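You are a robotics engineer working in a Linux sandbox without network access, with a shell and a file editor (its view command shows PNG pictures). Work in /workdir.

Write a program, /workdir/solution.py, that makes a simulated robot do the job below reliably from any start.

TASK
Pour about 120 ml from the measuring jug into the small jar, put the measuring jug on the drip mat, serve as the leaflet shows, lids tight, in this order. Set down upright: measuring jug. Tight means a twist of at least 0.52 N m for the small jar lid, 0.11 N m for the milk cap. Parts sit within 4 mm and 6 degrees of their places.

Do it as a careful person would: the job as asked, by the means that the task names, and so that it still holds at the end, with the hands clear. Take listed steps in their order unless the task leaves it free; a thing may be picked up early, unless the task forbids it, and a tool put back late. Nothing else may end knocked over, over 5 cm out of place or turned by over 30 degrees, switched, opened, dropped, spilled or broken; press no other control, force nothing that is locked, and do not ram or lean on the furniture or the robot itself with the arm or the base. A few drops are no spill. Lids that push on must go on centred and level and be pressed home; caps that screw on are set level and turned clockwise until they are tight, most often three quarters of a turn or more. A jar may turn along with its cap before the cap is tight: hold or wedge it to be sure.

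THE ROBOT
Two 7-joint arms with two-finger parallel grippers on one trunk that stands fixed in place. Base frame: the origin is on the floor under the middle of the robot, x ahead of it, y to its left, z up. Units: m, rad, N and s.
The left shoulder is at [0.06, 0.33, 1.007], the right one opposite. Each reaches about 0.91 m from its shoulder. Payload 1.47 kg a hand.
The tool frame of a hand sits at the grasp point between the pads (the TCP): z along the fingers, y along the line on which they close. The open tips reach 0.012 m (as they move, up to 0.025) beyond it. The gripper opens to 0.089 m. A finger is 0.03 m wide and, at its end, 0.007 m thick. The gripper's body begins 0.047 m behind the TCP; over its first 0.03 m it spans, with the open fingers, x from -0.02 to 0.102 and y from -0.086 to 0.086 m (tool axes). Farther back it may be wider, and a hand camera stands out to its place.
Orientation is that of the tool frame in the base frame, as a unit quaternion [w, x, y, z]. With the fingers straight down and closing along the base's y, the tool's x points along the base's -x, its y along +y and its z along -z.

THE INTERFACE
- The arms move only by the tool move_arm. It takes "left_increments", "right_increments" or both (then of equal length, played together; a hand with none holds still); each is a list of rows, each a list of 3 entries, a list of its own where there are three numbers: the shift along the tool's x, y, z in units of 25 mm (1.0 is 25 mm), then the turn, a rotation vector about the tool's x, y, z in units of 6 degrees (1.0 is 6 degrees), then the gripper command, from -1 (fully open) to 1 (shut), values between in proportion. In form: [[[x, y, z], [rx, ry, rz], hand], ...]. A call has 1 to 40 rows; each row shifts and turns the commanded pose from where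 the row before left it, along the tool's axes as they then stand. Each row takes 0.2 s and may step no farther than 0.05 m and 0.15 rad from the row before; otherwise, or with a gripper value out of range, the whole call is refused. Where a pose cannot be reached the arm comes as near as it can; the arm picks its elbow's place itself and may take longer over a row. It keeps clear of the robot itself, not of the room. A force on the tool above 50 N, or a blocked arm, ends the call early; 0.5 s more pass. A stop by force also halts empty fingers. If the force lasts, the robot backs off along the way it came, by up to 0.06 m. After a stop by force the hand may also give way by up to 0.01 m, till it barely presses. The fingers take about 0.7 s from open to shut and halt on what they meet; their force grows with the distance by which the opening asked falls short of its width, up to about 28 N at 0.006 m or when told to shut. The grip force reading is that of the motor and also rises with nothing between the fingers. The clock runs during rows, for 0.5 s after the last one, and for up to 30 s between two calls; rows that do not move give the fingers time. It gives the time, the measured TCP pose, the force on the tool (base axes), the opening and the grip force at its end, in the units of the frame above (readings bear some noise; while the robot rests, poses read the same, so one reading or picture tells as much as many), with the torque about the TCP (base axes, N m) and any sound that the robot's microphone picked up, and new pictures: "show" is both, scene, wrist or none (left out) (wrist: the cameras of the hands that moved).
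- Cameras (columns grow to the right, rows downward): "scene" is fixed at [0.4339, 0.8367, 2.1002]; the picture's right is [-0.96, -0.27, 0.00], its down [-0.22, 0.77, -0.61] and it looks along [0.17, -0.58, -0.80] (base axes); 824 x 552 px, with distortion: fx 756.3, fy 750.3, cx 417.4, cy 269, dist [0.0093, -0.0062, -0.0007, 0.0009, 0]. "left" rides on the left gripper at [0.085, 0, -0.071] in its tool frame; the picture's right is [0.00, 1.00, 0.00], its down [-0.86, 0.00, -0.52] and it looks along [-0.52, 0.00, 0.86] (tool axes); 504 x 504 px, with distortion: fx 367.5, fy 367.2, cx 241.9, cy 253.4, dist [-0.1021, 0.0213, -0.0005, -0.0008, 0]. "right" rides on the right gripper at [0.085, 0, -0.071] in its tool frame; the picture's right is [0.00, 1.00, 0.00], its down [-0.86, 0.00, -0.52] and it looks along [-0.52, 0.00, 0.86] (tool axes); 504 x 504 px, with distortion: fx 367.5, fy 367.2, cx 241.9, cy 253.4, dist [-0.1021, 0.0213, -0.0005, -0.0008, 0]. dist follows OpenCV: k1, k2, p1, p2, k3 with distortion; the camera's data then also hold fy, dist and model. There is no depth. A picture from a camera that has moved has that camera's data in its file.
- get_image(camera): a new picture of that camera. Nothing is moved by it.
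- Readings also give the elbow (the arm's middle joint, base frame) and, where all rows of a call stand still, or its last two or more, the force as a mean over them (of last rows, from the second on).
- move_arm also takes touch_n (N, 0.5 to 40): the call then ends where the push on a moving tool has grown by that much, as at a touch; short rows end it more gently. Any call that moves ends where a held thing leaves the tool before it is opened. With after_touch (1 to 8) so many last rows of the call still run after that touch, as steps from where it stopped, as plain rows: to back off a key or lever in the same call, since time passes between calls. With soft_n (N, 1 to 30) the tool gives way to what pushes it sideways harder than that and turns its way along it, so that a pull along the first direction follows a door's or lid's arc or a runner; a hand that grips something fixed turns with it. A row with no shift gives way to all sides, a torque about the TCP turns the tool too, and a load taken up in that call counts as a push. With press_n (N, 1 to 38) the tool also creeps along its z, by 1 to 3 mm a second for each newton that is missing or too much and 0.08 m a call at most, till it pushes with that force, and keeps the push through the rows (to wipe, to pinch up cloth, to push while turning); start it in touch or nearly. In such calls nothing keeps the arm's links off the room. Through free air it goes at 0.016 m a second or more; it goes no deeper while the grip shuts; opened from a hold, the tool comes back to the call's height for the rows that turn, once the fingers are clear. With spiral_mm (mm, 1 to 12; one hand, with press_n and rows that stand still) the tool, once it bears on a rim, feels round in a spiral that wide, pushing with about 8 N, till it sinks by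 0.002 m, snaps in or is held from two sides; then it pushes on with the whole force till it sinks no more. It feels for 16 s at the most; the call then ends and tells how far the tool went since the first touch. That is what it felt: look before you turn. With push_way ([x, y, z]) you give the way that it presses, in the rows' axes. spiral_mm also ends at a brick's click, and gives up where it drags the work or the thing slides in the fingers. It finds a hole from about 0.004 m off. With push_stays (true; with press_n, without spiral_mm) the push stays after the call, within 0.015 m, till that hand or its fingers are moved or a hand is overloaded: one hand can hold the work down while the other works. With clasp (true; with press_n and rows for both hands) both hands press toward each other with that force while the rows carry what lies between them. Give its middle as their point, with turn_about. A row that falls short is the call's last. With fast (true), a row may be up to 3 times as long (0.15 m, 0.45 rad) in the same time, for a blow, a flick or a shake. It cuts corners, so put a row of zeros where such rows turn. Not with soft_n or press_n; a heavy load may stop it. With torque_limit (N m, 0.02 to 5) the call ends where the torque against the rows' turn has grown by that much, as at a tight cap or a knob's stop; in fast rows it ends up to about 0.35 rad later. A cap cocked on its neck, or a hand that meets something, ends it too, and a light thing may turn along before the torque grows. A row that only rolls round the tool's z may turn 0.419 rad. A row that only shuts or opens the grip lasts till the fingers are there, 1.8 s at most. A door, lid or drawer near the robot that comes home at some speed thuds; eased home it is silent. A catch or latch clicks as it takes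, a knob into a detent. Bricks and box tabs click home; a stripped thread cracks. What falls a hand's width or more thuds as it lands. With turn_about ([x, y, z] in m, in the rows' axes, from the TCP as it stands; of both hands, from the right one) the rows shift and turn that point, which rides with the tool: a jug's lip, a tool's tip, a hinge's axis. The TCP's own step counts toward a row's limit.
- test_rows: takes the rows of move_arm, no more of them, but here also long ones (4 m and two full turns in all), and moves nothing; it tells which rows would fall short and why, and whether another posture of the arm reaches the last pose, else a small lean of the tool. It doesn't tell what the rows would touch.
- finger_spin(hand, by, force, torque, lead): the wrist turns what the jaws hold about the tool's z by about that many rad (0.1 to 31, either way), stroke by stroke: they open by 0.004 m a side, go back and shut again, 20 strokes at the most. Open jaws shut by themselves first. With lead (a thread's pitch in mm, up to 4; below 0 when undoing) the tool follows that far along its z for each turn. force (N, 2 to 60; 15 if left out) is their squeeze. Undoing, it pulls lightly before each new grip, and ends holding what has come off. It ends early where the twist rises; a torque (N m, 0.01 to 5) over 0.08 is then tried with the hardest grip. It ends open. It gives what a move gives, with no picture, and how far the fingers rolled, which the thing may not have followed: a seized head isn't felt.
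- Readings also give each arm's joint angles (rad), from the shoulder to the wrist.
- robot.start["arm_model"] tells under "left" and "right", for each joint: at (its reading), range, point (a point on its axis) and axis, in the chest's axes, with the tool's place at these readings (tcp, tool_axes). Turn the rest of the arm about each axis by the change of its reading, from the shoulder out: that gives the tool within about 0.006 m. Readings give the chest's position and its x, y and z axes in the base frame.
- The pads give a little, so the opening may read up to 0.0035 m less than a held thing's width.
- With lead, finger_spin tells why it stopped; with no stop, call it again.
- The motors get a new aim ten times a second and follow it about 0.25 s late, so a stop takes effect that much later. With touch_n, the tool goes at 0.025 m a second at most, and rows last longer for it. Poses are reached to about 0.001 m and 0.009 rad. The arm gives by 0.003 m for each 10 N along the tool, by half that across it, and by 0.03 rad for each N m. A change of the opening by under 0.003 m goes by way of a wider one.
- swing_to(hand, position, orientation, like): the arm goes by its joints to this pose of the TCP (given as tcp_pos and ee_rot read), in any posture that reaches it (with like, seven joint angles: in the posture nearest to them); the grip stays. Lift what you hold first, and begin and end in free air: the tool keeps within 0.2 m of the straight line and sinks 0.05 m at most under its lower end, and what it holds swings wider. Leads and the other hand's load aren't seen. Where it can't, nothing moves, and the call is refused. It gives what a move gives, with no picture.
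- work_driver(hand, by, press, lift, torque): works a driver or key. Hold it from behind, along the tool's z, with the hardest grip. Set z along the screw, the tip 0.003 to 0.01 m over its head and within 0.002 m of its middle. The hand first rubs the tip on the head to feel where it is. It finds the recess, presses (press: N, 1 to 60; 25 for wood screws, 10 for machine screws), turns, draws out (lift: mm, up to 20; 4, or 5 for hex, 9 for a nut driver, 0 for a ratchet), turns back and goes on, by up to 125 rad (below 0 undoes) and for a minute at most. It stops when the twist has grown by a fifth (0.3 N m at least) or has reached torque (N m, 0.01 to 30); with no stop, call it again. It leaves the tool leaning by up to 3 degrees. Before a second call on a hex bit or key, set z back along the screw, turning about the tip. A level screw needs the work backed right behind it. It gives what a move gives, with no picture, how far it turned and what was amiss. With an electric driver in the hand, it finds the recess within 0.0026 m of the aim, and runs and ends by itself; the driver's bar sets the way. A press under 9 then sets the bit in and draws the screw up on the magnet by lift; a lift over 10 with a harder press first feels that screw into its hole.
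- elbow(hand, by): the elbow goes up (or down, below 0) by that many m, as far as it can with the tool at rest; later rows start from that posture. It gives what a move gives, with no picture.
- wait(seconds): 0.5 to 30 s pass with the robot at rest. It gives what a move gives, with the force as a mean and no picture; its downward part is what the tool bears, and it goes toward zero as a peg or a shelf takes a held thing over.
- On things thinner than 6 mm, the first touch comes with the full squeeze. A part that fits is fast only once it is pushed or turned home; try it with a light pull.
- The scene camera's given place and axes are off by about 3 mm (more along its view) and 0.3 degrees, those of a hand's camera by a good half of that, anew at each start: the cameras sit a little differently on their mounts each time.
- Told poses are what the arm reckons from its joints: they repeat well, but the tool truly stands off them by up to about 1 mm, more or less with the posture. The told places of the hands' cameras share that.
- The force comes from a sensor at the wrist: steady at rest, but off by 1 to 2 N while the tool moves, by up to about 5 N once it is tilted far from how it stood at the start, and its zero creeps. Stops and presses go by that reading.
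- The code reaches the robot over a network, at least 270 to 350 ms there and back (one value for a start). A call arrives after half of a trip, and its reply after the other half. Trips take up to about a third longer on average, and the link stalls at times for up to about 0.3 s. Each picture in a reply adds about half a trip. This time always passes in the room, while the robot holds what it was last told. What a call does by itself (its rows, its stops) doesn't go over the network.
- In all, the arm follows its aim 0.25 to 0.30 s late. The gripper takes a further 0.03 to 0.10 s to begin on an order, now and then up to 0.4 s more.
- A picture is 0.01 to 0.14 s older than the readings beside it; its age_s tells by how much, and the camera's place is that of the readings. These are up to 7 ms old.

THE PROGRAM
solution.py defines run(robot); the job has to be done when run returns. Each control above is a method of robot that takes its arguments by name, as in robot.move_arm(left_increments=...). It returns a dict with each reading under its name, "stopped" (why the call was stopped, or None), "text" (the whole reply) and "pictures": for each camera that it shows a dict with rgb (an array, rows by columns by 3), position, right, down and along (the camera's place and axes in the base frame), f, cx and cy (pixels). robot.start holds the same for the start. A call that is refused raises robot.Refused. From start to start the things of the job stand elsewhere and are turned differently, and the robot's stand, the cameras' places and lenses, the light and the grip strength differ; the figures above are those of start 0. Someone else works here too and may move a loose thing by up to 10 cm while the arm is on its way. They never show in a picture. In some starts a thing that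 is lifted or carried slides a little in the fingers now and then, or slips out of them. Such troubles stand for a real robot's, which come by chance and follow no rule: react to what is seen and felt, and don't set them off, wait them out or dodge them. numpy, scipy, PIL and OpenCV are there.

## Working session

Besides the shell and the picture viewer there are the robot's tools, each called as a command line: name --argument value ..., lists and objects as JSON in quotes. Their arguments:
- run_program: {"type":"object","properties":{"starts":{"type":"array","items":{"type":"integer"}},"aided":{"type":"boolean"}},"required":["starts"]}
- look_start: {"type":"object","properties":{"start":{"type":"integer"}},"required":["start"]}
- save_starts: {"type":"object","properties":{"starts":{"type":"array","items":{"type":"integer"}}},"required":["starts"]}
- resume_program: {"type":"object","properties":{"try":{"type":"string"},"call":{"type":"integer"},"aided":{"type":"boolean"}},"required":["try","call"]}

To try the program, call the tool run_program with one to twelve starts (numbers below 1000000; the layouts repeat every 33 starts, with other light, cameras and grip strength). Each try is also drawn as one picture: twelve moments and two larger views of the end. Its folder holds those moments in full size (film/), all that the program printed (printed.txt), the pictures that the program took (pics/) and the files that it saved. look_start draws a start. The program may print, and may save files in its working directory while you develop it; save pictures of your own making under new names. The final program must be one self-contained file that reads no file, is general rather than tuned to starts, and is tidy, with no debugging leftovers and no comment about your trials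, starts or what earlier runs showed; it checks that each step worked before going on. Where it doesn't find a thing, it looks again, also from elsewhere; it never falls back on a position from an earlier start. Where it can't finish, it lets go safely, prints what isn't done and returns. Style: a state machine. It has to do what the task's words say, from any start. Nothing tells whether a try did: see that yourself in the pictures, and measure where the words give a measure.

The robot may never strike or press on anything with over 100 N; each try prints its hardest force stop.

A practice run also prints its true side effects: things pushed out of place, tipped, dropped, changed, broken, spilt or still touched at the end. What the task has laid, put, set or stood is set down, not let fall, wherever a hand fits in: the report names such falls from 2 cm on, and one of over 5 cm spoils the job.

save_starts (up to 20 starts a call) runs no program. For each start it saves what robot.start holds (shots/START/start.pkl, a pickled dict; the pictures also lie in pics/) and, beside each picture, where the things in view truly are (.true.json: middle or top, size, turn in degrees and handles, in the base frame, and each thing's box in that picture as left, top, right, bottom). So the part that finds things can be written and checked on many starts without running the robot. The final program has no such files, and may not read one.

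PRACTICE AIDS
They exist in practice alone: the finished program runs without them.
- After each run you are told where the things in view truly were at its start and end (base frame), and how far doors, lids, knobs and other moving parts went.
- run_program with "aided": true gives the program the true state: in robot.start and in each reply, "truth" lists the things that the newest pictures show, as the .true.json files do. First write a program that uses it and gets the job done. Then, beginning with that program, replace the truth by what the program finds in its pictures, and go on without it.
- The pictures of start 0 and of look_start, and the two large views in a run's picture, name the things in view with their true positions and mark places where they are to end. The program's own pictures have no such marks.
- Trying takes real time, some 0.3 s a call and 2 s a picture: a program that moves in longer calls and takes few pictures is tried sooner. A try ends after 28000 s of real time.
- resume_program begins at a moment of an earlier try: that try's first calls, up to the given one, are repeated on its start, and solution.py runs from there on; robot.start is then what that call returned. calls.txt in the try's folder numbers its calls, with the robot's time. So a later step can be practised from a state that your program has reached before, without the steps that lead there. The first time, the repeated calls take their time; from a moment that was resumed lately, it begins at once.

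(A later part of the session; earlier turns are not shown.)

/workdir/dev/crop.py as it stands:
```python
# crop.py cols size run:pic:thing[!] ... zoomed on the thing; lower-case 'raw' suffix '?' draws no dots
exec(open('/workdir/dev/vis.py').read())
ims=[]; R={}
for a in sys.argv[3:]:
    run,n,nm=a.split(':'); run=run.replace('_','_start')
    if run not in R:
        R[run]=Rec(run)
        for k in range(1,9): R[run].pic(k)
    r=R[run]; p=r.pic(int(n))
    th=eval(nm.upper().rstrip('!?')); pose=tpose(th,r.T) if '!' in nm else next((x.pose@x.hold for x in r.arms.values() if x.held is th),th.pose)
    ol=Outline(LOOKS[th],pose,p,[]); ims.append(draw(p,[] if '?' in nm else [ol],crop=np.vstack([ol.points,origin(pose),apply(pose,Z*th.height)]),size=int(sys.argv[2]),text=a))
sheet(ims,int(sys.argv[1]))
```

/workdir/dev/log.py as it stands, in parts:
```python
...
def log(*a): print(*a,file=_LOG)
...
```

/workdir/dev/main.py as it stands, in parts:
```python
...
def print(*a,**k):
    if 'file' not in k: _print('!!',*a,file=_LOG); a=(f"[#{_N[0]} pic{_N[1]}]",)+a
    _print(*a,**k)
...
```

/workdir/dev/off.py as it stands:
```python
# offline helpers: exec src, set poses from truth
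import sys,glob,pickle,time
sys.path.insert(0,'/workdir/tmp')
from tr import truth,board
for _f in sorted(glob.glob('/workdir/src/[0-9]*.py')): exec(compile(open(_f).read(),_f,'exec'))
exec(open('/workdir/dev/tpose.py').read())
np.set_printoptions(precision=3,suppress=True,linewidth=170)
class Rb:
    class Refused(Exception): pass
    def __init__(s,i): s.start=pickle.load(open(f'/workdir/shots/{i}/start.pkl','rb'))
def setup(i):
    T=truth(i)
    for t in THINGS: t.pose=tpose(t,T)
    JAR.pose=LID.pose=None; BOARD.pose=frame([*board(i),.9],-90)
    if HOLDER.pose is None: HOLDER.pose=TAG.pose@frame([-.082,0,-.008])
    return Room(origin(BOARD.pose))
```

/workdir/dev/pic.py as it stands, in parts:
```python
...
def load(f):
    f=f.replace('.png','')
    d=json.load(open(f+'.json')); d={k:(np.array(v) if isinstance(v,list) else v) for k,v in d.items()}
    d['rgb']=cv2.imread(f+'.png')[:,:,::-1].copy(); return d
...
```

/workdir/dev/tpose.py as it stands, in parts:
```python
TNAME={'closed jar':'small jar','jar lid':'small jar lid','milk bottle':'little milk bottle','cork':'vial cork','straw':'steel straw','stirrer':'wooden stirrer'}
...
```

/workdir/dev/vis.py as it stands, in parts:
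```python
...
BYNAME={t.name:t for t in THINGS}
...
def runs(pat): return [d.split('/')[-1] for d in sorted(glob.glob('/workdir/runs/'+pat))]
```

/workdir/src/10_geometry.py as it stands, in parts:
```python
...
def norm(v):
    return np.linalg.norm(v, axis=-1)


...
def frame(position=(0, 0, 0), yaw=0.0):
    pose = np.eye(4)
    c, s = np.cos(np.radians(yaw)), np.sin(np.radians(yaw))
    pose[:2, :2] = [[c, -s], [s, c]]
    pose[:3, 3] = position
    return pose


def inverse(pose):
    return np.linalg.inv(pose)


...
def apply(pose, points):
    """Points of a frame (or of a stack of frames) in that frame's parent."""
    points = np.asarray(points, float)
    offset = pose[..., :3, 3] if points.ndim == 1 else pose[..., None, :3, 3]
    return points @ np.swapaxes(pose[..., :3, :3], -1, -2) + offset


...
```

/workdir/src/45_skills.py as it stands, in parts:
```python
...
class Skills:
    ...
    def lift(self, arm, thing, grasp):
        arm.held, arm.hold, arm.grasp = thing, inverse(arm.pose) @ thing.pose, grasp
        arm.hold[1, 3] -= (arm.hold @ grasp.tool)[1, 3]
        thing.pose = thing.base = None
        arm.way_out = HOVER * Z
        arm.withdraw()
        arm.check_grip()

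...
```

View /workdir/tmp/m.png

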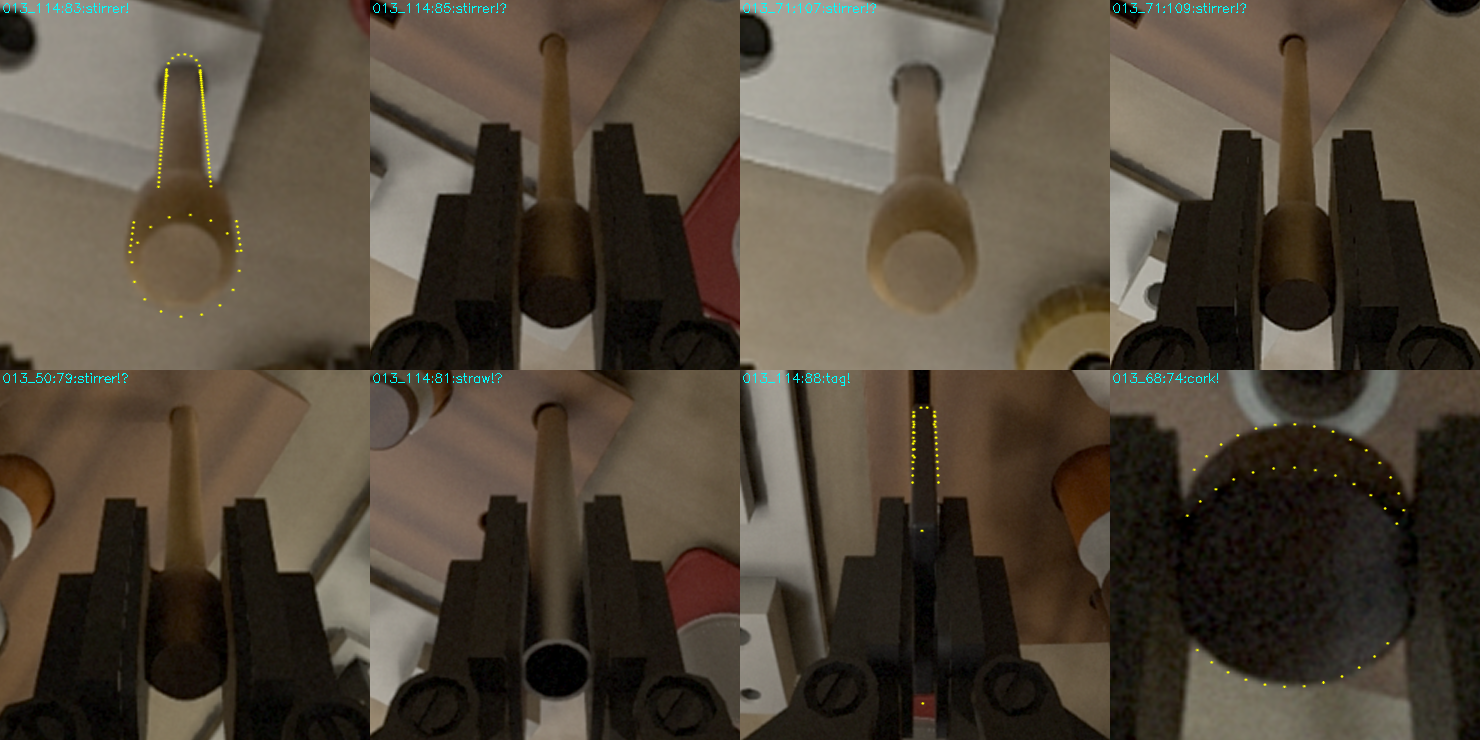

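```bash
cd /workdir
cat > tmp/sl.py <<'E'
exec(open('/workdir/dev/vis.py').read())
for run in runs('01[23]*'):
    L=open(f'/workdir/runs/{run}/log.txt').read().split('\n'); R=[pickle.load(open(f,'rb')) for f in sorted(glob.glob(f'/workdir/runs/{run}/rec/[0-9]*.pkl'))]
    def pose(r,h):
        p=frame(r['readings'][h+'_tcp_pos']); p[:3,:3]=Rotation.from_quat(np.roll(r['readings'][h+'_ee_rot'],-1)).as_matrix(); return p
    out=[]; pre=None
    for l in L:
        if l.startswith('PIC'):
            r=R[int(l.split()[1])-1]; h=r['cam']
            if 'pick/close_on' in l: pre=r; k=0
            elif 'look_in_hand' in l and pre:
                th=BYNAME[r['held'][h][0]]; n=TNAME.get(th.name,th.name); k+=1
                if k>2 or n not in pre['truth'] or n not in r['truth']: continue
                g=pose(pre,h); g[:3,3]=tcp; a=apply(inverse(g),pre['truth'][n]['centre']); p=pose(r,h); b=apply(inverse(p),r['truth'][n]['centre'])
                d=(b-a)*(1,0,1); up=g[2,:3]; fw=np.cross(Y,up); t0,t1=pre['truth'][n]['tilt'],r['truth'][n]['tilt']; dp=np.degrees(np.arccos(np.clip(g[2,:3]@p[2,:3],-1,1)))
                if t0<3 and (norm(d)>.0022 or abs(t1-dp)>1.4): out.append(f'{th.name.split()[-1]}{k}#{l.split()[1]} up{d@up*1e3:.1f} fw{d@fw*1e3:.1f} tilt{t1}(tool{dp:.1f}) p{np.degrees(np.arctan2(-up[2],up[0])):.0f}')
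        elif 'close_on/squeeze/grip' in l: tcp=eval(l.split()[5])
    print(run,*out,sep='\n   ')
E
python tmp/sl.py
```

```text
012_start10
   lid2#18 up-50.1 fw-42.3 tilt0(tool0.2) p90
012_start2
   lid2#16 up-52.5 fw-222.3 tilt0(tool0.2) p90
   jug1#19 up1.2 fw-3.0 tilt2(tool0.5) p25
   jug1#22 up-2.5 fw3.0 tilt4(tool0.2) p50
   jug2#36 up-6.3 fw3.8 tilt1(tool5.0) p50
012_start22
   lid2#27 up-52.8 fw33.4 tilt1(tool0.6) p90
   jug1#30 up-8.1 fw-1.6 tilt9(tool0.8) p40
   jug2#44 up-9.3 fw-0.2 tilt9(tool0.7) p40
012_start4
   lid2#31 up-51.0 fw-113.3 tilt0(tool0.4) p90
012_start5
012_start6
013_start114
   lid2#18 up-50.8 fw-158.9 tilt0(tool0.5) p90
   jug1#21 up-3.1 fw-1.8 tilt1(tool0.4) p25
   jug2#23 up-2.7 fw-1.5 tilt42(tool40.5) p25
013_start33
   lid2#16 up-48.8 fw343.4 tilt0(tool0.8) p90
   jug1#19 up0.3 fw-0.3 tilt2(tool0.2) p40
013_start50
   lid2#18 up-49.0 fw-0.2 tilt0(tool0.4) p90
   jar2#36 up-0.8 fw2.1 tilt0(tool0.4) p90
   bottle1#56 up-5.4 fw0.5 tilt1(tool0.8) p90
   bottle2#57 up-5.1 fw-0.0 tilt1(tool0.6) p90
013_start68
   lid2#18 up-48.2 fw-214.5 tilt0(tool0.4) p90
   vial1#70 up-3.7 fw-0.3 tilt0(tool0.2) p75
   vial2#71 up-3.5 fw0.0 tilt0(tool0.4) p75
013_start71
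   lid2#20 up-52.0 fw-118.3 tilt0(tool0.3) p90
013_start72
   lid2#22 up-50.1 fw16.2 tilt0(tool0.2) p90
   jar1#43 up-5.0 fw-2.6 tilt2(tool0.8) p90
   jar2#44 up-4.6 fw-2.5 tilt2(tool1.3) p90
   bottle1#76 up-5.3 fw0.6 tilt0(tool0.4) p90
   bottle2#77 up-5.1 fw-0.2 tilt1(tool1.5) p90
   cap1#83 up-2.4 fw0.3 tilt2(tool0.4) p80
013_start85
   lid2#22 up-47.6 fw217.7 tilt1(tool0.7) p90
013_start88
   lid2#18 up-50.4 fw41.9 tilt0(tool0.2) p90
```

```bash
cd /workdir && wc -l src/* dev/*.py
```

```text
    16 src/00_head.py
   147 src/10_geometry.py
   144 src/20_model.py
   306 src/30_motion.py
   213 src/35_things.py
   158 src/38_looks.py
   269 src/40_vision.py
   261 src/42_eyes.py
   509 src/45_skills.py
   479 src/50_job.py
    56 dev/base0.py
    46 dev/cal.py
    12 dev/crop.py
     8 dev/ed.py
   114 dev/exp.py
    90 dev/exp2.py
    10 dev/exp3.py
    21 dev/exp4.py
    21 dev/kin0.py
    29 dev/log.py
    31 dev/main.py
    70 dev/mock.py
    18 dev/mont.py
    16 dev/off.py
    21 dev/pic.py
    11 dev/res.py
    11 dev/room0.py
    10 dev/show.py
    16 dev/teyes.py
     9 dev/tpose.py
    72 dev/vis.py
  3194 total
(18:45) fixed: track handle +-15, low-view gain, wind (THREADS), locate agreeing, in_hand broad search, inspect state, cork: reply['heard']=='snap' at 4 N (Arm.sounds). mock fails left: 1 (no room), 3,21,24,30 (jug staging). run 013 next.
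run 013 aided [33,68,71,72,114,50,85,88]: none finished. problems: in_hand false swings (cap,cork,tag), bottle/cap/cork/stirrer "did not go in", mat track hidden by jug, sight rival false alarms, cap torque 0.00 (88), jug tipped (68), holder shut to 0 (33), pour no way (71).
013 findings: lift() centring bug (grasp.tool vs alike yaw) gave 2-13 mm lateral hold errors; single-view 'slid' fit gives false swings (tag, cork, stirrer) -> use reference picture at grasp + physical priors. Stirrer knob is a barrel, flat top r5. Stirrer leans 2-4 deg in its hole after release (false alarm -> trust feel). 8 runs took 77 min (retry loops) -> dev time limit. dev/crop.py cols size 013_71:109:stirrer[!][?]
```

```bash
cd /workdir && cat src/45_skills.py
```

```text
# ------------------------------------------------------------------------------------------------- skills

APPROACH, HOVER, HEADROOM = 0.06, 0.045, 0.165
CAMERA_PLACE, CAMERA_PITCH = np.array([0.085, 0, -0.071]), 31
# The points, as offsets from the board, at which the left and the right hand look to see the whole counter.
OVERVIEW = [[(0.15, 0.08), (-0.14, 0.0), (-0.13, 0.27)], [(0.14, -0.1), (-0.15, -0.1), (-0.14, -0.37)]]
# The angles by which a hand may turn a lid in one stroke, and how much less welcome each of them is.
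SWEEPS = {200: 0, 120: 0.5, 70: 1.5, 30: 4}
# Where a part is tried, one after the other, round the place where its hole is seen.
FEELERS = np.vstack([0 * X, 0.001 * direction(np.arange(6) * 60), 0.002 * direction(np.arange(9) * 40)])


class Choice:
    """A planned way to pick a thing up."""

    def __init__(self, arm, grasp, plan, cost):
        self.arm, self.grasp, self.plan, self.cost = arm, grasp, plan, cost


def cheapest(options):
    return sorted(options, key=lambda option: option.cost)


def varied(plans, count):
    """The best few of some plans that differ clearly in where they put the hand."""
    chosen = []
    for plan in plans:
        if all(norm(turn_between(plan.stroke[-1], other.stroke[-1])) > 0.6 for other in chosen):
            chosen.append(plan)
    return chosen[:count]


def squeeze(arm, thing, grasp):
    arm.grip(0)
    if not -0.006 < arm.width - grasp.width < 0.004 or arm.width < grasp.width / 2:
        raise Astray(thing, f"the fingers shut to {arm.width / MM:.0f} mm")


def reach_in(arm, thing, tool):
    """Moves the open fingers round a thing, feeling for anything in their way."""
    for force in 7, 12:
        if not arm.probe(tool, step=0.005, touch_n=force)["stopped"] or norm(origin(arm.pose) - origin(tool)) < 0.0025:
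            return
    raise Astray(thing, "the fingers met something on their way")


class Astray(Setback):
    """A thing is not as it was believed to be, and has to be looked for."""

    def __init__(self, thing, sign):
        super().__init__(f"the {thing.name} is in doubt: {sign}")
        self.thing = thing


class Twist:
    """A hand at a lid, which it turns stroke by stroke about the vertical through its centre."""

    def __init__(self, arm, thing, plan, centre):
        self.arm, self.thing, self.grasp, self.centre = arm, thing, plan.grasp, centre
        self.sense, self.sweep = np.sign(plan.sweep), abs(plan.sweep)
        self.start = shifted(plan.stroke[1], centre - origin(plan.stroke[1] @ inverse(plan.grasp.tool)))
        self.idle = self.home = 0.0

    @property
    def angle(self):
        """How far the hand has come in this stroke."""
        return (self.sense * yaw_of(self.arm.pose @ inverse(self.start)) + 60) % 360 - 60

    @property
    def resistance(self):
        """The torque against the turn."""
        lever = origin(self.arm.pose) - self.centre
        return -self.sense * (self.arm.reading("moment") + np.cross(lever, self.arm.reading("force")))[2] - self.idle

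    def grip(self, rise=0.0):
        """Takes a new grip at the beginning of the stroke."""
        self.arm.grip(self.grasp.opening)
        self.arm.way_out = HOVER * Z
        if abs(self.angle) > 2:
            self.turn(-self.angle)
            self.arm.settle()
        reach_in(self.arm, self.thing, shifted(self.start, rise * Z))
        self.idle += self.resistance
        squeeze(self.arm, self.thing, self.grasp)

    def turn(self, angle, pace=8, lead=0.0, **options):
        """Turns by pace degrees a row and rises by lead a turn; tells whether the turn was stopped."""
        arm, count = self.arm, int(np.ceil(abs(angle) / pace))
        up = arm.pose[2, :3]
        if "press_n" in options:
            options["push_way"] = (-up).tolist()
        row = [(up * angle / count * lead / 360 / 0.025).tolist(), (up * self.sense * angle / count / 6).tolist(),
               arm.command()]
        pivot = apply(inverse(arm.pose), np.append(self.centre[:2], arm.pose[2, 3]))
        return bool(arm.play([row] * count, turn_about=pivot.tolist(), **options)["stopped"])

    def turn_back(self):
        """Makes a stroke the other way round."""
        self.arm.grip(self.grasp.opening)
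        self.turn(self.sweep - self.angle)
        squeeze(self.arm, self.thing, self.grasp)
        self.turn(-self.sweep, lead=-0.003)

    def leave(self):
        self.arm.grip(self.grasp.opening)
        self.arm.withdraw()


class Skills:
    """Looking, picking, placing and screwing. Each skill checks its outcome and raises Setback if it is amiss."""

    def __init__(self, robot):
        self.robot = robot
        readings = dict(robot.start)
        self.left, self.right = self.arms = [Arm(robot, name, readings) for name in ("left", "right")]
        self.left.other, self.right.other = self.right, self.left
        self.eyes = Eyes(robot, self.arms)
        self.room = None
        self.rests = {arm: self.rest_posture(arm.model) for arm in self.arms}

    def holding(self, thing):
        return next((arm for arm in self.arms if arm.held is thing), None)

    # Getting about

    @staticmethod
    def rest_posture(model):
        """The posture in which an arm waits beside the robot."""
        postures = model.solve(tool_pose((0.2, 0.62 * model.side, 1.22), 50 * model.side, 90)[None])[0]
        return postures[np.argmin(model.strain(postures) + abs(postures[:, [2, 4]]).sum(1))]

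    def resting(self, arm):
        """The outline of an arm once it has made room."""
        return arm.outline() if arm.held else arm.outline(self.rests[arm], hand_balls([OPEN]))

    def travel(self, arm, posture):
        upright = None
        if arm.held and lean_of(arm.pose @ arm.hold) < 15 and lean_of(arm.model.tool(posture) @ arm.hold) < 15:
            upright = (arm.hold[:3, 2], 22 if arm.held in (JUG, JAR) else 50)
        return arm.travel(posture, self.room.blocks(), upright)

    def leave_the_way(self, arm):
        """Takes an arm to its rest, or with its load to its side of the counter; tells whether there was a way."""
        if not arm.held:
            return abs(arm.posture - self.rests[arm]).max() < 0.25 or self.travel(arm, self.rests[arm])
        spot = np.array([self.room.centre[0] + COUNTER_EDGE + 0.1, 0.52 * arm.model.side, COUNTER + HEADROOM + 0.03])
        tool = shifted(arm.pose, spot - origin(arm.pose @ arm.hold))
        plans = arm.rate([[turned(tool, Z, yaw, spot)] for yaw in ALL_ROUND], arm.hand(), self.room.blocks())
        return any(self.travel(arm, plan.first) for plan in plans[:3])

    def park(self, arm):
        """Gets an arm out of the way; if the other one hems it in, that one goes first."""
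        if not (self.leave_the_way(arm) or self.leave_the_way(arm.other) and self.leave_the_way(arm)):
            raise Setback(f"the {arm.name} arm found no way back")

    def go(self, arm, plans, purpose):
        """Takes the arm to the beginning of the first plan that it can get to."""
        for plan in plans[:6]:
            if self.travel(arm, plan.first):
                arm.check_grip()
                return plan
        raise Setback(f"the {arm.name} arm found no way to {purpose}")

    # Looking

    def view_plans(self, arm, point, distance, slope, heading, other):
        """Plans that give the hand's camera a clear view of a point, down by slope and along heading if it can."""
        target = frame(-CAMERA_PLACE - distance * spin(-np.radians(CAMERA_PITCH) * Y) @ Z)
        tools, costs = [], []
        for way, extra in itertools.product(ALL_ROUND, (0, -slope / 4, 12)):
            tools += [tool_pose(point, way, slope + extra - CAMERA_PITCH) @ target,
                      tool_pose(point, way + 180, 180 - slope - extra - CAMERA_PITCH) @ target]
            costs += 2 * [abs(extra) / 12 + (0 if heading is None else abs(wrap(way - heading)) / 30)]
        tools = np.array(tools)
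        sights = point + (apply(tools, CAMERA_PLACE) - point)[:, None] * np.linspace(1, -0.6, 33)[:, None]
        subjects = [thing for thing in THINGS if thing.pose is not None and norm((thing.middle - point)[:2]) < 0.02]
        blocked = np.minimum(distance_to(self.room.clutter(*subjects, *FLAT), sights),
                             distance_to_balls(*other, sights)) < 0.02
        costs += 4 * blocked[:, :18].any(1) + 1.0 * blocked[:, 22:].any(1)
        return arm.rate(tools[:, None], hand_balls([OPEN]), self.room.blocks(), costs, other, breadth=30)

    def look_at(self, point, distance, slope, turn=None, arms=None):
        """A picture of a point by the free hand that suits best, turned so far from the view out of its shoulder."""
        options = []
        for arm in (arm for arm in arms or self.arms if not arm.held):
            if arm.other.held:
                self.park(arm.other)
            heading = None if turn is None else heading_of(point - arm.model.shoulder) + turn
            plans = self.view_plans(arm, point, distance, slope, heading, self.resting(arm.other))
            if plans:
                options.append((plans[0].cost + 3 * norm(point - arm.model.shoulder), arm, plans))
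        if not options:
            raise Setback("there is no viewpoint within reach")
        _, arm, plans = min(options, key=lambda option: option[0])
        self.park(arm.other)
        self.go(arm, plans, "a viewpoint")
        arm.grip(OPEN)
        return self.eyes.shoot(arm)

    def overview(self, turn=None):
        """Pictures of the whole counter."""
        return [self.look_at(self.room.centre + (x, y, 0), 0.36, 58, turn, [arm])
                for arm, points in zip(self.arms, OVERVIEW) if not arm.held for x, y in points]

    def close_up(self, thing, turn):
        return self.look_at(thing.middle, 0.19 + thing.extent * 0.8, 46, turn)

    def locate(self, thing, glimpsed=False):
        """Looks for a thing round its last place, then everywhere, and from several sides till there is no doubt."""
        pictures, agreeing = [], 0
        for turn in -30, 40, -80, 85, 0, -120:
            self.room.headroom = 0.0 if glimpsed else HEADROOM
            pictures.append(self.close_up(thing, turn) if glimpsed else self.look_at(thing.middle, 0.36, 58, turn))
            match = self.eyes.find(thing, pictures[-4:], thing.middle)
            clear = match and match.quality > SURE - 0.07 * (thing is JAR)
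            agreeing = agreeing + 1 if match and glimpsed and thing.has_pose(match.pose) else 0
            if agreeing > 2 and match.lines > LIKELY or clear and match.handle_seen and glimpsed and len(pictures) > 1:
                thing.move_to(match.pose)
                return
            if len(pictures) == 3 and not clear:
                self.room.headroom = HEADROOM
                rival = self.eyes.find(thing, self.overview(30))
                match = rival if rival and (not match or rival.quality > match.quality + 0.05) else match
            glimpsed = match is not None
            if match:
                thing.move_to(match.pose)
        raise Astray(thing, "it was not found")

    def sight(self, thing, *pictures):
        """Brings a thing's pose up to date from close pictures."""
        before = thing.pose
        match = self.eyes.track(thing, pictures, before)
        if match.lines < 0.25:
            raise Astray(thing, "it is not seen in its place")
        if match.lines < 0.45 and thing not in FLAT:
            rival = self.eyes.find(thing, pictures, thing.middle)
            if rival and rival.lines > match.lines + 0.1 and norm(origin(rival.pose) - origin(match.pose)) > 0.01:
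                raise Astray(thing, "it seems to be elsewhere")
        thing.move_to(match.pose)
        if norm(origin(match.pose) - origin(before)) > 0.01 or norm(turn_between(before, match.pose)) > 0.3:
            raise Astray(thing, "it has moved")

    def examine(self, thing):
        self.sight(thing, *(self.close_up(thing, turn) for turn in (-30, 40)))

    # Picking and placing

    def grasp_plans(self, arm, poses, options, blocks):
        """Plans to come with one of some grasps to a thing at one of some poses and lift it, the best first."""
        pairs = [(grasp, pose) for grasp in options for pose in poses if abs(pose[2] @ grasp.tool[:, 1]) < 0.14]
        if not pairs:
            return []
        tools = np.array([pose @ grasp.tool for grasp, pose in pairs])
        plans = arm.rate(np.stack([backed(tools, APPROACH), tools, shifted(tools, HOVER * Z)], 1),
                         hand_balls([options[0].opening, options[0].width]), blocks,
                         [grasp.cost / 2 for grasp, _ in pairs], self.resting(arm.other), breadth=100)
        for plan in plans:
            plan.grasp, plan.pose = pairs[plan.index]
        return plans

    def choices(self, thing, options, targets, but=()):
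        """Ways to pick a thing up so that it can be put at one of the targets, the best first."""
        blocks, found = self.room.blocks(thing, *but), []
        for arm in self.arms:
            picks = {plan.grasp: plan for plan in self.grasp_plans(arm, thing.alike([thing.pose]), options, blocks)[::-1]}
            places = {plan.grasp: plan for plan in self.grasp_plans(arm, thing.alike(targets), list(picks), blocks)[::-1]}
            found += [Choice(arm, grasp, picks[grasp], picks[grasp].cost + place.cost
                             + 0.3 * abs(picks[grasp].last - place.last).max()) for grasp, place in places.items()]
        return cheapest(found)

    def close_on(self, arm, thing, grasp, tool):
        """From the beginning of a stroke: has a last look at a thing, moves in and shuts the fingers on it."""
        arm.grip(grasp.opening)
        aim = inverse(thing.pose) @ tool
        self.sight(thing, self.eyes.shoot(arm))
        tool = thing.pose @ aim
        arm.move(backed(tool, 0.045))
        arm.way_out = -APPROACH * tool[:3, 2]
        reach_in(arm, thing, tool)
        squeeze(arm, thing, grasp)

    def pick(self, thing, choices):
        """Picks a thing up in the first of the ways that an arm can get to; returns that arm."""
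        for choice in choices[:6]:
            arm = choice.arm
            self.park(arm.other)
            if self.travel(arm, choice.plan.first):
                self.close_on(arm, thing, choice.grasp, choice.plan.stroke[1])
                self.lift(arm, thing, choice.grasp)
                return arm
        raise Setback(f"no hand can get at the {thing.name}")

    def lift(self, arm, thing, grasp):
        arm.held, arm.hold, arm.grasp = thing, inverse(arm.pose) @ thing.pose, grasp
        arm.hold[1, 3] -= (arm.hold @ grasp.tool)[1, 3]
        thing.pose = thing.base = None
        arm.way_out = HOVER * Z
        arm.withdraw()
        arm.check_grip()

    def look_in_hand(self, arm):
        """Sees how the held thing sits in the fingers; returns the picture."""
        picture = self.eyes.shoot(arm)
        arm.check_grip()
        before, arm.hold = arm.hold, self.eyes.in_hand(arm, picture)
        if norm(turn_between(before, arm.hold)) > 0.2:
            raise Setback(f"the {arm.held.name} has swung in the fingers")
        return picture

    @staticmethod
    def lower(arm, goal):
        """Lowers the tool until what it holds bears on something; tells how far above the goal that is."""
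        for _ in range(4):
            before = arm.pose[2, 3]
            reply = arm.probe(shifted(arm.pose, (goal[2, 3] - 0.005 - before) * Z), step=0.002, touch_n=4)
            short = arm.pose[2, 3] - goal[2, 3]
            if not reply["stopped"] or short < 0.001 or before - arm.pose[2, 3] < 0.001:
                break
        arm.check_grip()
        return short

    def release(self, arm, base=None):
        """Lets go of what the hand holds, draws back and sees that the thing stays."""
        thing, pose = arm.held, arm.pose @ arm.hold
        arm.grip(arm.grasp.opening)
        if lean_of(pose) < 15:
            pose = frame(origin(pose), yaw_of(pose))
        if base is BOARD:
            pose[2, 3] = COUNTER + PLACES[thing][1][2, 3]
        elif base in (None, MAT):
            pose[2, 3] = floor_under(origin(pose), thing) + (lean_of(pose) > 45) * thing.radius
        thing.pose, thing.base = pose, base
        arm.held, arm.way_out = None, -APPROACH * arm.pose[:3, 2]
        arm.withdraw()
        self.sight(thing, self.eyes.shoot(arm))

    def hover(self, arm, targets, base):
        """Brings the held thing over one of the targets; returns that target as seen from there."""
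        thing, tool = arm.held, inverse(arm.hold)
        targets = np.array([target for target in thing.alike(targets) if abs(target[2] @ tool[:, 1]) < 0.2])
        tools = shifted(targets.reshape(-1, 4, 4) @ tool, 0.002 * Z)
        plans = arm.rate(np.stack([shifted(tools, HOVER * Z), tools, backed(tools, APPROACH)], 1),
                         hand_balls([arm.grasp.opening, arm.grasp.width]), self.room.blocks(base not in FLAT and base))
        target = targets[self.go(arm, plans, f"put the {thing.name} down").index]
        picture = self.look_in_hand(arm)
        if base:
            place = inverse(base.pose) @ target
            self.sight(base, picture)
            target = base.pose @ place
        return target

    def set_down(self, arm, targets, base=None):
        """Puts the held thing down at one of the targets."""
        goal = self.hover(arm, targets, base) @ inverse(arm.hold)
        arm.way_out = HOVER * Z
        arm.move(shifted(goal, 0.012 * Z), step=0.01)
        if self.lower(arm, goal) > 0.01:
            raise Setback(f"the {arm.held.name} met something on its way down")
        self.release(arm, base)

    def insert(self, arm):
        """Lowers the held part into its place in the leaflet's picture, and keeps hold of it."""
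        part = arm.held
        base, place = PLACES[part]
        target = self.hover(arm, [base.pose @ place], base)
        depth = base.height - place[2, 3]
        arm.way_out = HOVER * Z
        arm.move(shifted(target @ inverse(arm.hold), (depth + 0.008) * Z), step=0.008)
        self.sight(base, self.look_in_hand(arm))
        goal = shifted(arm.pose, origin(base.pose @ place) - origin(arm.pose @ arm.hold))
        for offset in FEELERS:
            above = shifted(goal, offset + (depth + 0.003) * Z)
            for _ in range(2):
                if norm((origin(arm.pose) - origin(above))[:2]) > 0.0003:
                    arm.move(above, step=0.004)
                    arm.settle()
            if self.lower(arm, goal) < (depth + PROUD.get(part, 0)) / 2:
                return
            arm.move(above, step=0.004)
        raise Setback(f"the {part.name} did not go into its place")

    def bare_spots(self, thing, near, count):
        """Spots where a thing can be put down for a while."""
        return self.room.free_spots(thing.radius + 0.025, near, [(self.left.model.shoulder, 0.63)], thing)[:count]

    @staticmethod
    def grasps_of(part):
        return GRASPS[part] if part.upright else (FLIPPED if lean_of(part.pose) > 120 else FALLEN).get(part, [])

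    def rearrange(self, part):
        """Stands a part on a bare spot; one that is upside down is only laid on its side, which is half of the way."""
        poses = [frame()]
        if lean_of(part.pose) > 120:
            lying = turned(frame((part.radius + 0.005) * Z), X, 90) @ frame(-part.height / 2 * Z)
            poses = [frame(yaw=side + yaw) @ lying for side in (90, -90) for yaw in spaced(45, 15)]
        for count in 3, 12:
            targets = [frame(spot) @ pose for spot in self.bare_spots(part, part.middle, count) for pose in poses]
            choices = self.choices(part, self.grasps_of(part), targets)
            if choices:
                break
        self.set_down(self.pick(part, choices), targets)

    def fetch(self, part):
        """Picks a part up so that it can go to its place, after rearranging it if need be; returns the arm."""
        base, place = PLACES[part]
        for _ in range(3):
            if part.upright or part in SOCKETS:
                choices = self.choices(part, self.grasps_of(part), [base.pose @ place], [base not in FLAT and base])
                if choices or part in SOCKETS:
                    return self.pick(part, choices)
            self.rearrange(part)
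        raise Setback(f"no hand can take the {part.name} to its place")

    # Screwing

    def twist_plans(self, arm, lid, centre, sense, other, sweeps=tuple(SWEEPS)):
        """Plans to grip a lid and turn it (sense 1: anticlockwise) as far as the arm can in one go."""
        options = list(itertools.product(TWISTS[lid], ALL_ROUND))
        seat = frame(centre - lid.height / 2 * Z)
        blocks = self.room.blocks(lid, PLACES[lid][0], lid is LID and CLOSED_JAR)
        found = []
        for sweep in sweeps:
            if found and found[0].cost < SWEEPS[sweep] + 1:
                break
            strokes = [[seat @ frame(yaw=yaw + sense * angle) @ grasp.tool for angle in np.linspace(0, sweep, 6)]
                       for grasp, yaw in options]
            plans = arm.rate([[shifted(poses[0], HOVER * Z), *poses, shifted(poses[-1], HOVER * Z)] for poses in strokes],
                             hand_balls([TWISTS[lid][0].opening]), blocks,
                             [grasp.cost + SWEEPS[sweep] for grasp, _ in options], other, breadth=50)
            for plan in plans:
                plan.grasp, plan.sweep = options[plan.index][0], sense * sweep
            found = cheapest(found + plans)
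        return found

    def come_to_twist(self, thing, sense, holder=None):
        """Brings a hand over a lid, or over the closed jar, ready to turn it."""
        lid = CAP if thing is CAP else LID
        top = (thing.height - lid.height / 2) * Z
        if holder:
            plans = self.twist_plans(holder.other, lid, apply(thing.pose, top), sense, None)
        else:
            plans = cheapest(plan for arm in self.arms for plan in
                             self.twist_plans(arm, lid, apply(thing.pose, top), sense, self.resting(arm.other)))
        if not plans:
            raise Setback(f"no hand can turn the {lid.name}")
        arm = plans[0].arm
        if not holder:
            self.park(arm.other)
        plan = self.go(arm, [plan for plan in plans if plan.arm is arm], f"the {lid.name}")
        arm.grip(plan.grasp.opening)
        self.sight(thing, self.eyes.shoot(arm))
        twist = Twist(arm, thing, plan, apply(thing.pose, top))
        arm.move(shifted(twist.start, 0.03 * Z))
        return twist

    def hold_plans(self, jar, sense, yaws):
        """Ways to hold the jar by its handle, pointing one of some ways, while the other hand turns the lid."""
        place, options = origin(jar), list(itertools.product(JAR_BY_HANDLE, yaws))
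        tools = np.array([frame(place, yaw) @ grasp.tool for grasp, yaw in options])
        strokes = np.stack([backed(tools, APPROACH), tools], 1)
        costs = [grasp.cost + np.sqrt(abs(wrap(yaw - yaw_of(jar)))) / 10 for grasp, yaw in options]
        hand, blocks = hand_balls([JAR_BY_HANDLE[0].opening, JAR_BY_HANDLE[0].width]), self.room.blocks(CLOSED_JAR)
        found = []
        for sweep, arm in itertools.product((70, 30), self.arms):
            twists = self.twist_plans(arm, LID, place + 0.098 * Z, sense, self.resting(arm.other), [sweep])
            for twist in varied(twists, 6):
                if found and found[0].cost < twist.cost + 2:
                    break
                space = twist.space(hand_balls([twist.grasp.opening]))
                for plan in arm.other.rate(strokes, hand, blocks, costs, space, breadth=20):
                    plan.cost += twist.cost
                    plan.grasp, plan.yaw = options[plan.index]
                    found = cheapest(found + [plan])
        return found

    def turn_jar(self, yaw):
        """Turns the closed jar on the spot, by its lid, until the handle points along yaw."""
        jar = CLOSED_JAR
        twist = self.come_to_twist(jar, np.sign(wrap(yaw - yaw_of(jar.pose))))
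        angle = (twist.sense * (yaw - yaw_of(jar.pose)) + 30) % 360 - 30
        strokes = int(abs(angle) / twist.sweep) + 1
        for _ in range(strokes):
            twist.grip(0.004)
            before = twist.angle
            twist.turn(angle / strokes)
            twist.arm.settle()
            jar.move_to(turned(jar.pose, Z, twist.sense * (twist.angle - before)))
        twist.leave()
        self.sight(jar, self.eyes.shoot(twist.arm))

    def hold_jar(self, sense):
        """One hand takes the closed jar by its handle, after it has been turned toward that hand; returns that arm."""
        jar = CLOSED_JAR
        arcs = [np.linspace(0, turn, 30) + yaw_of(jar.pose) for turn in spaced(165, 15)]
        yaws = [arc[-1] for arc in arcs if arc[0] == arc[-1] or distance_to(
            self.room.clutter(jar, *FLAT), origin(jar.pose) + 0.02 * Z + 0.055 * direction(arc)).min() > 0.012]
        plans = self.hold_plans(jar.pose, sense, yaws)
        if plans and abs(wrap(plans[0].yaw - yaw_of(jar.pose))) > 1:
            self.turn_jar(plans[0].yaw)
            plans = self.hold_plans(jar.pose, sense, [yaw_of(jar.pose)])
        if not plans:
            raise Setback("two hands cannot get at the jar")
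        arm = plans[0].arm
        self.park(arm.other)
        plan = self.go(arm, [plan for plan in plans if plan.arm is arm and plan.yaw == plans[0].yaw], "the jar's handle")
        self.close_on(arm, jar, plan.grasp, plan.stroke[1])
        return arm
```

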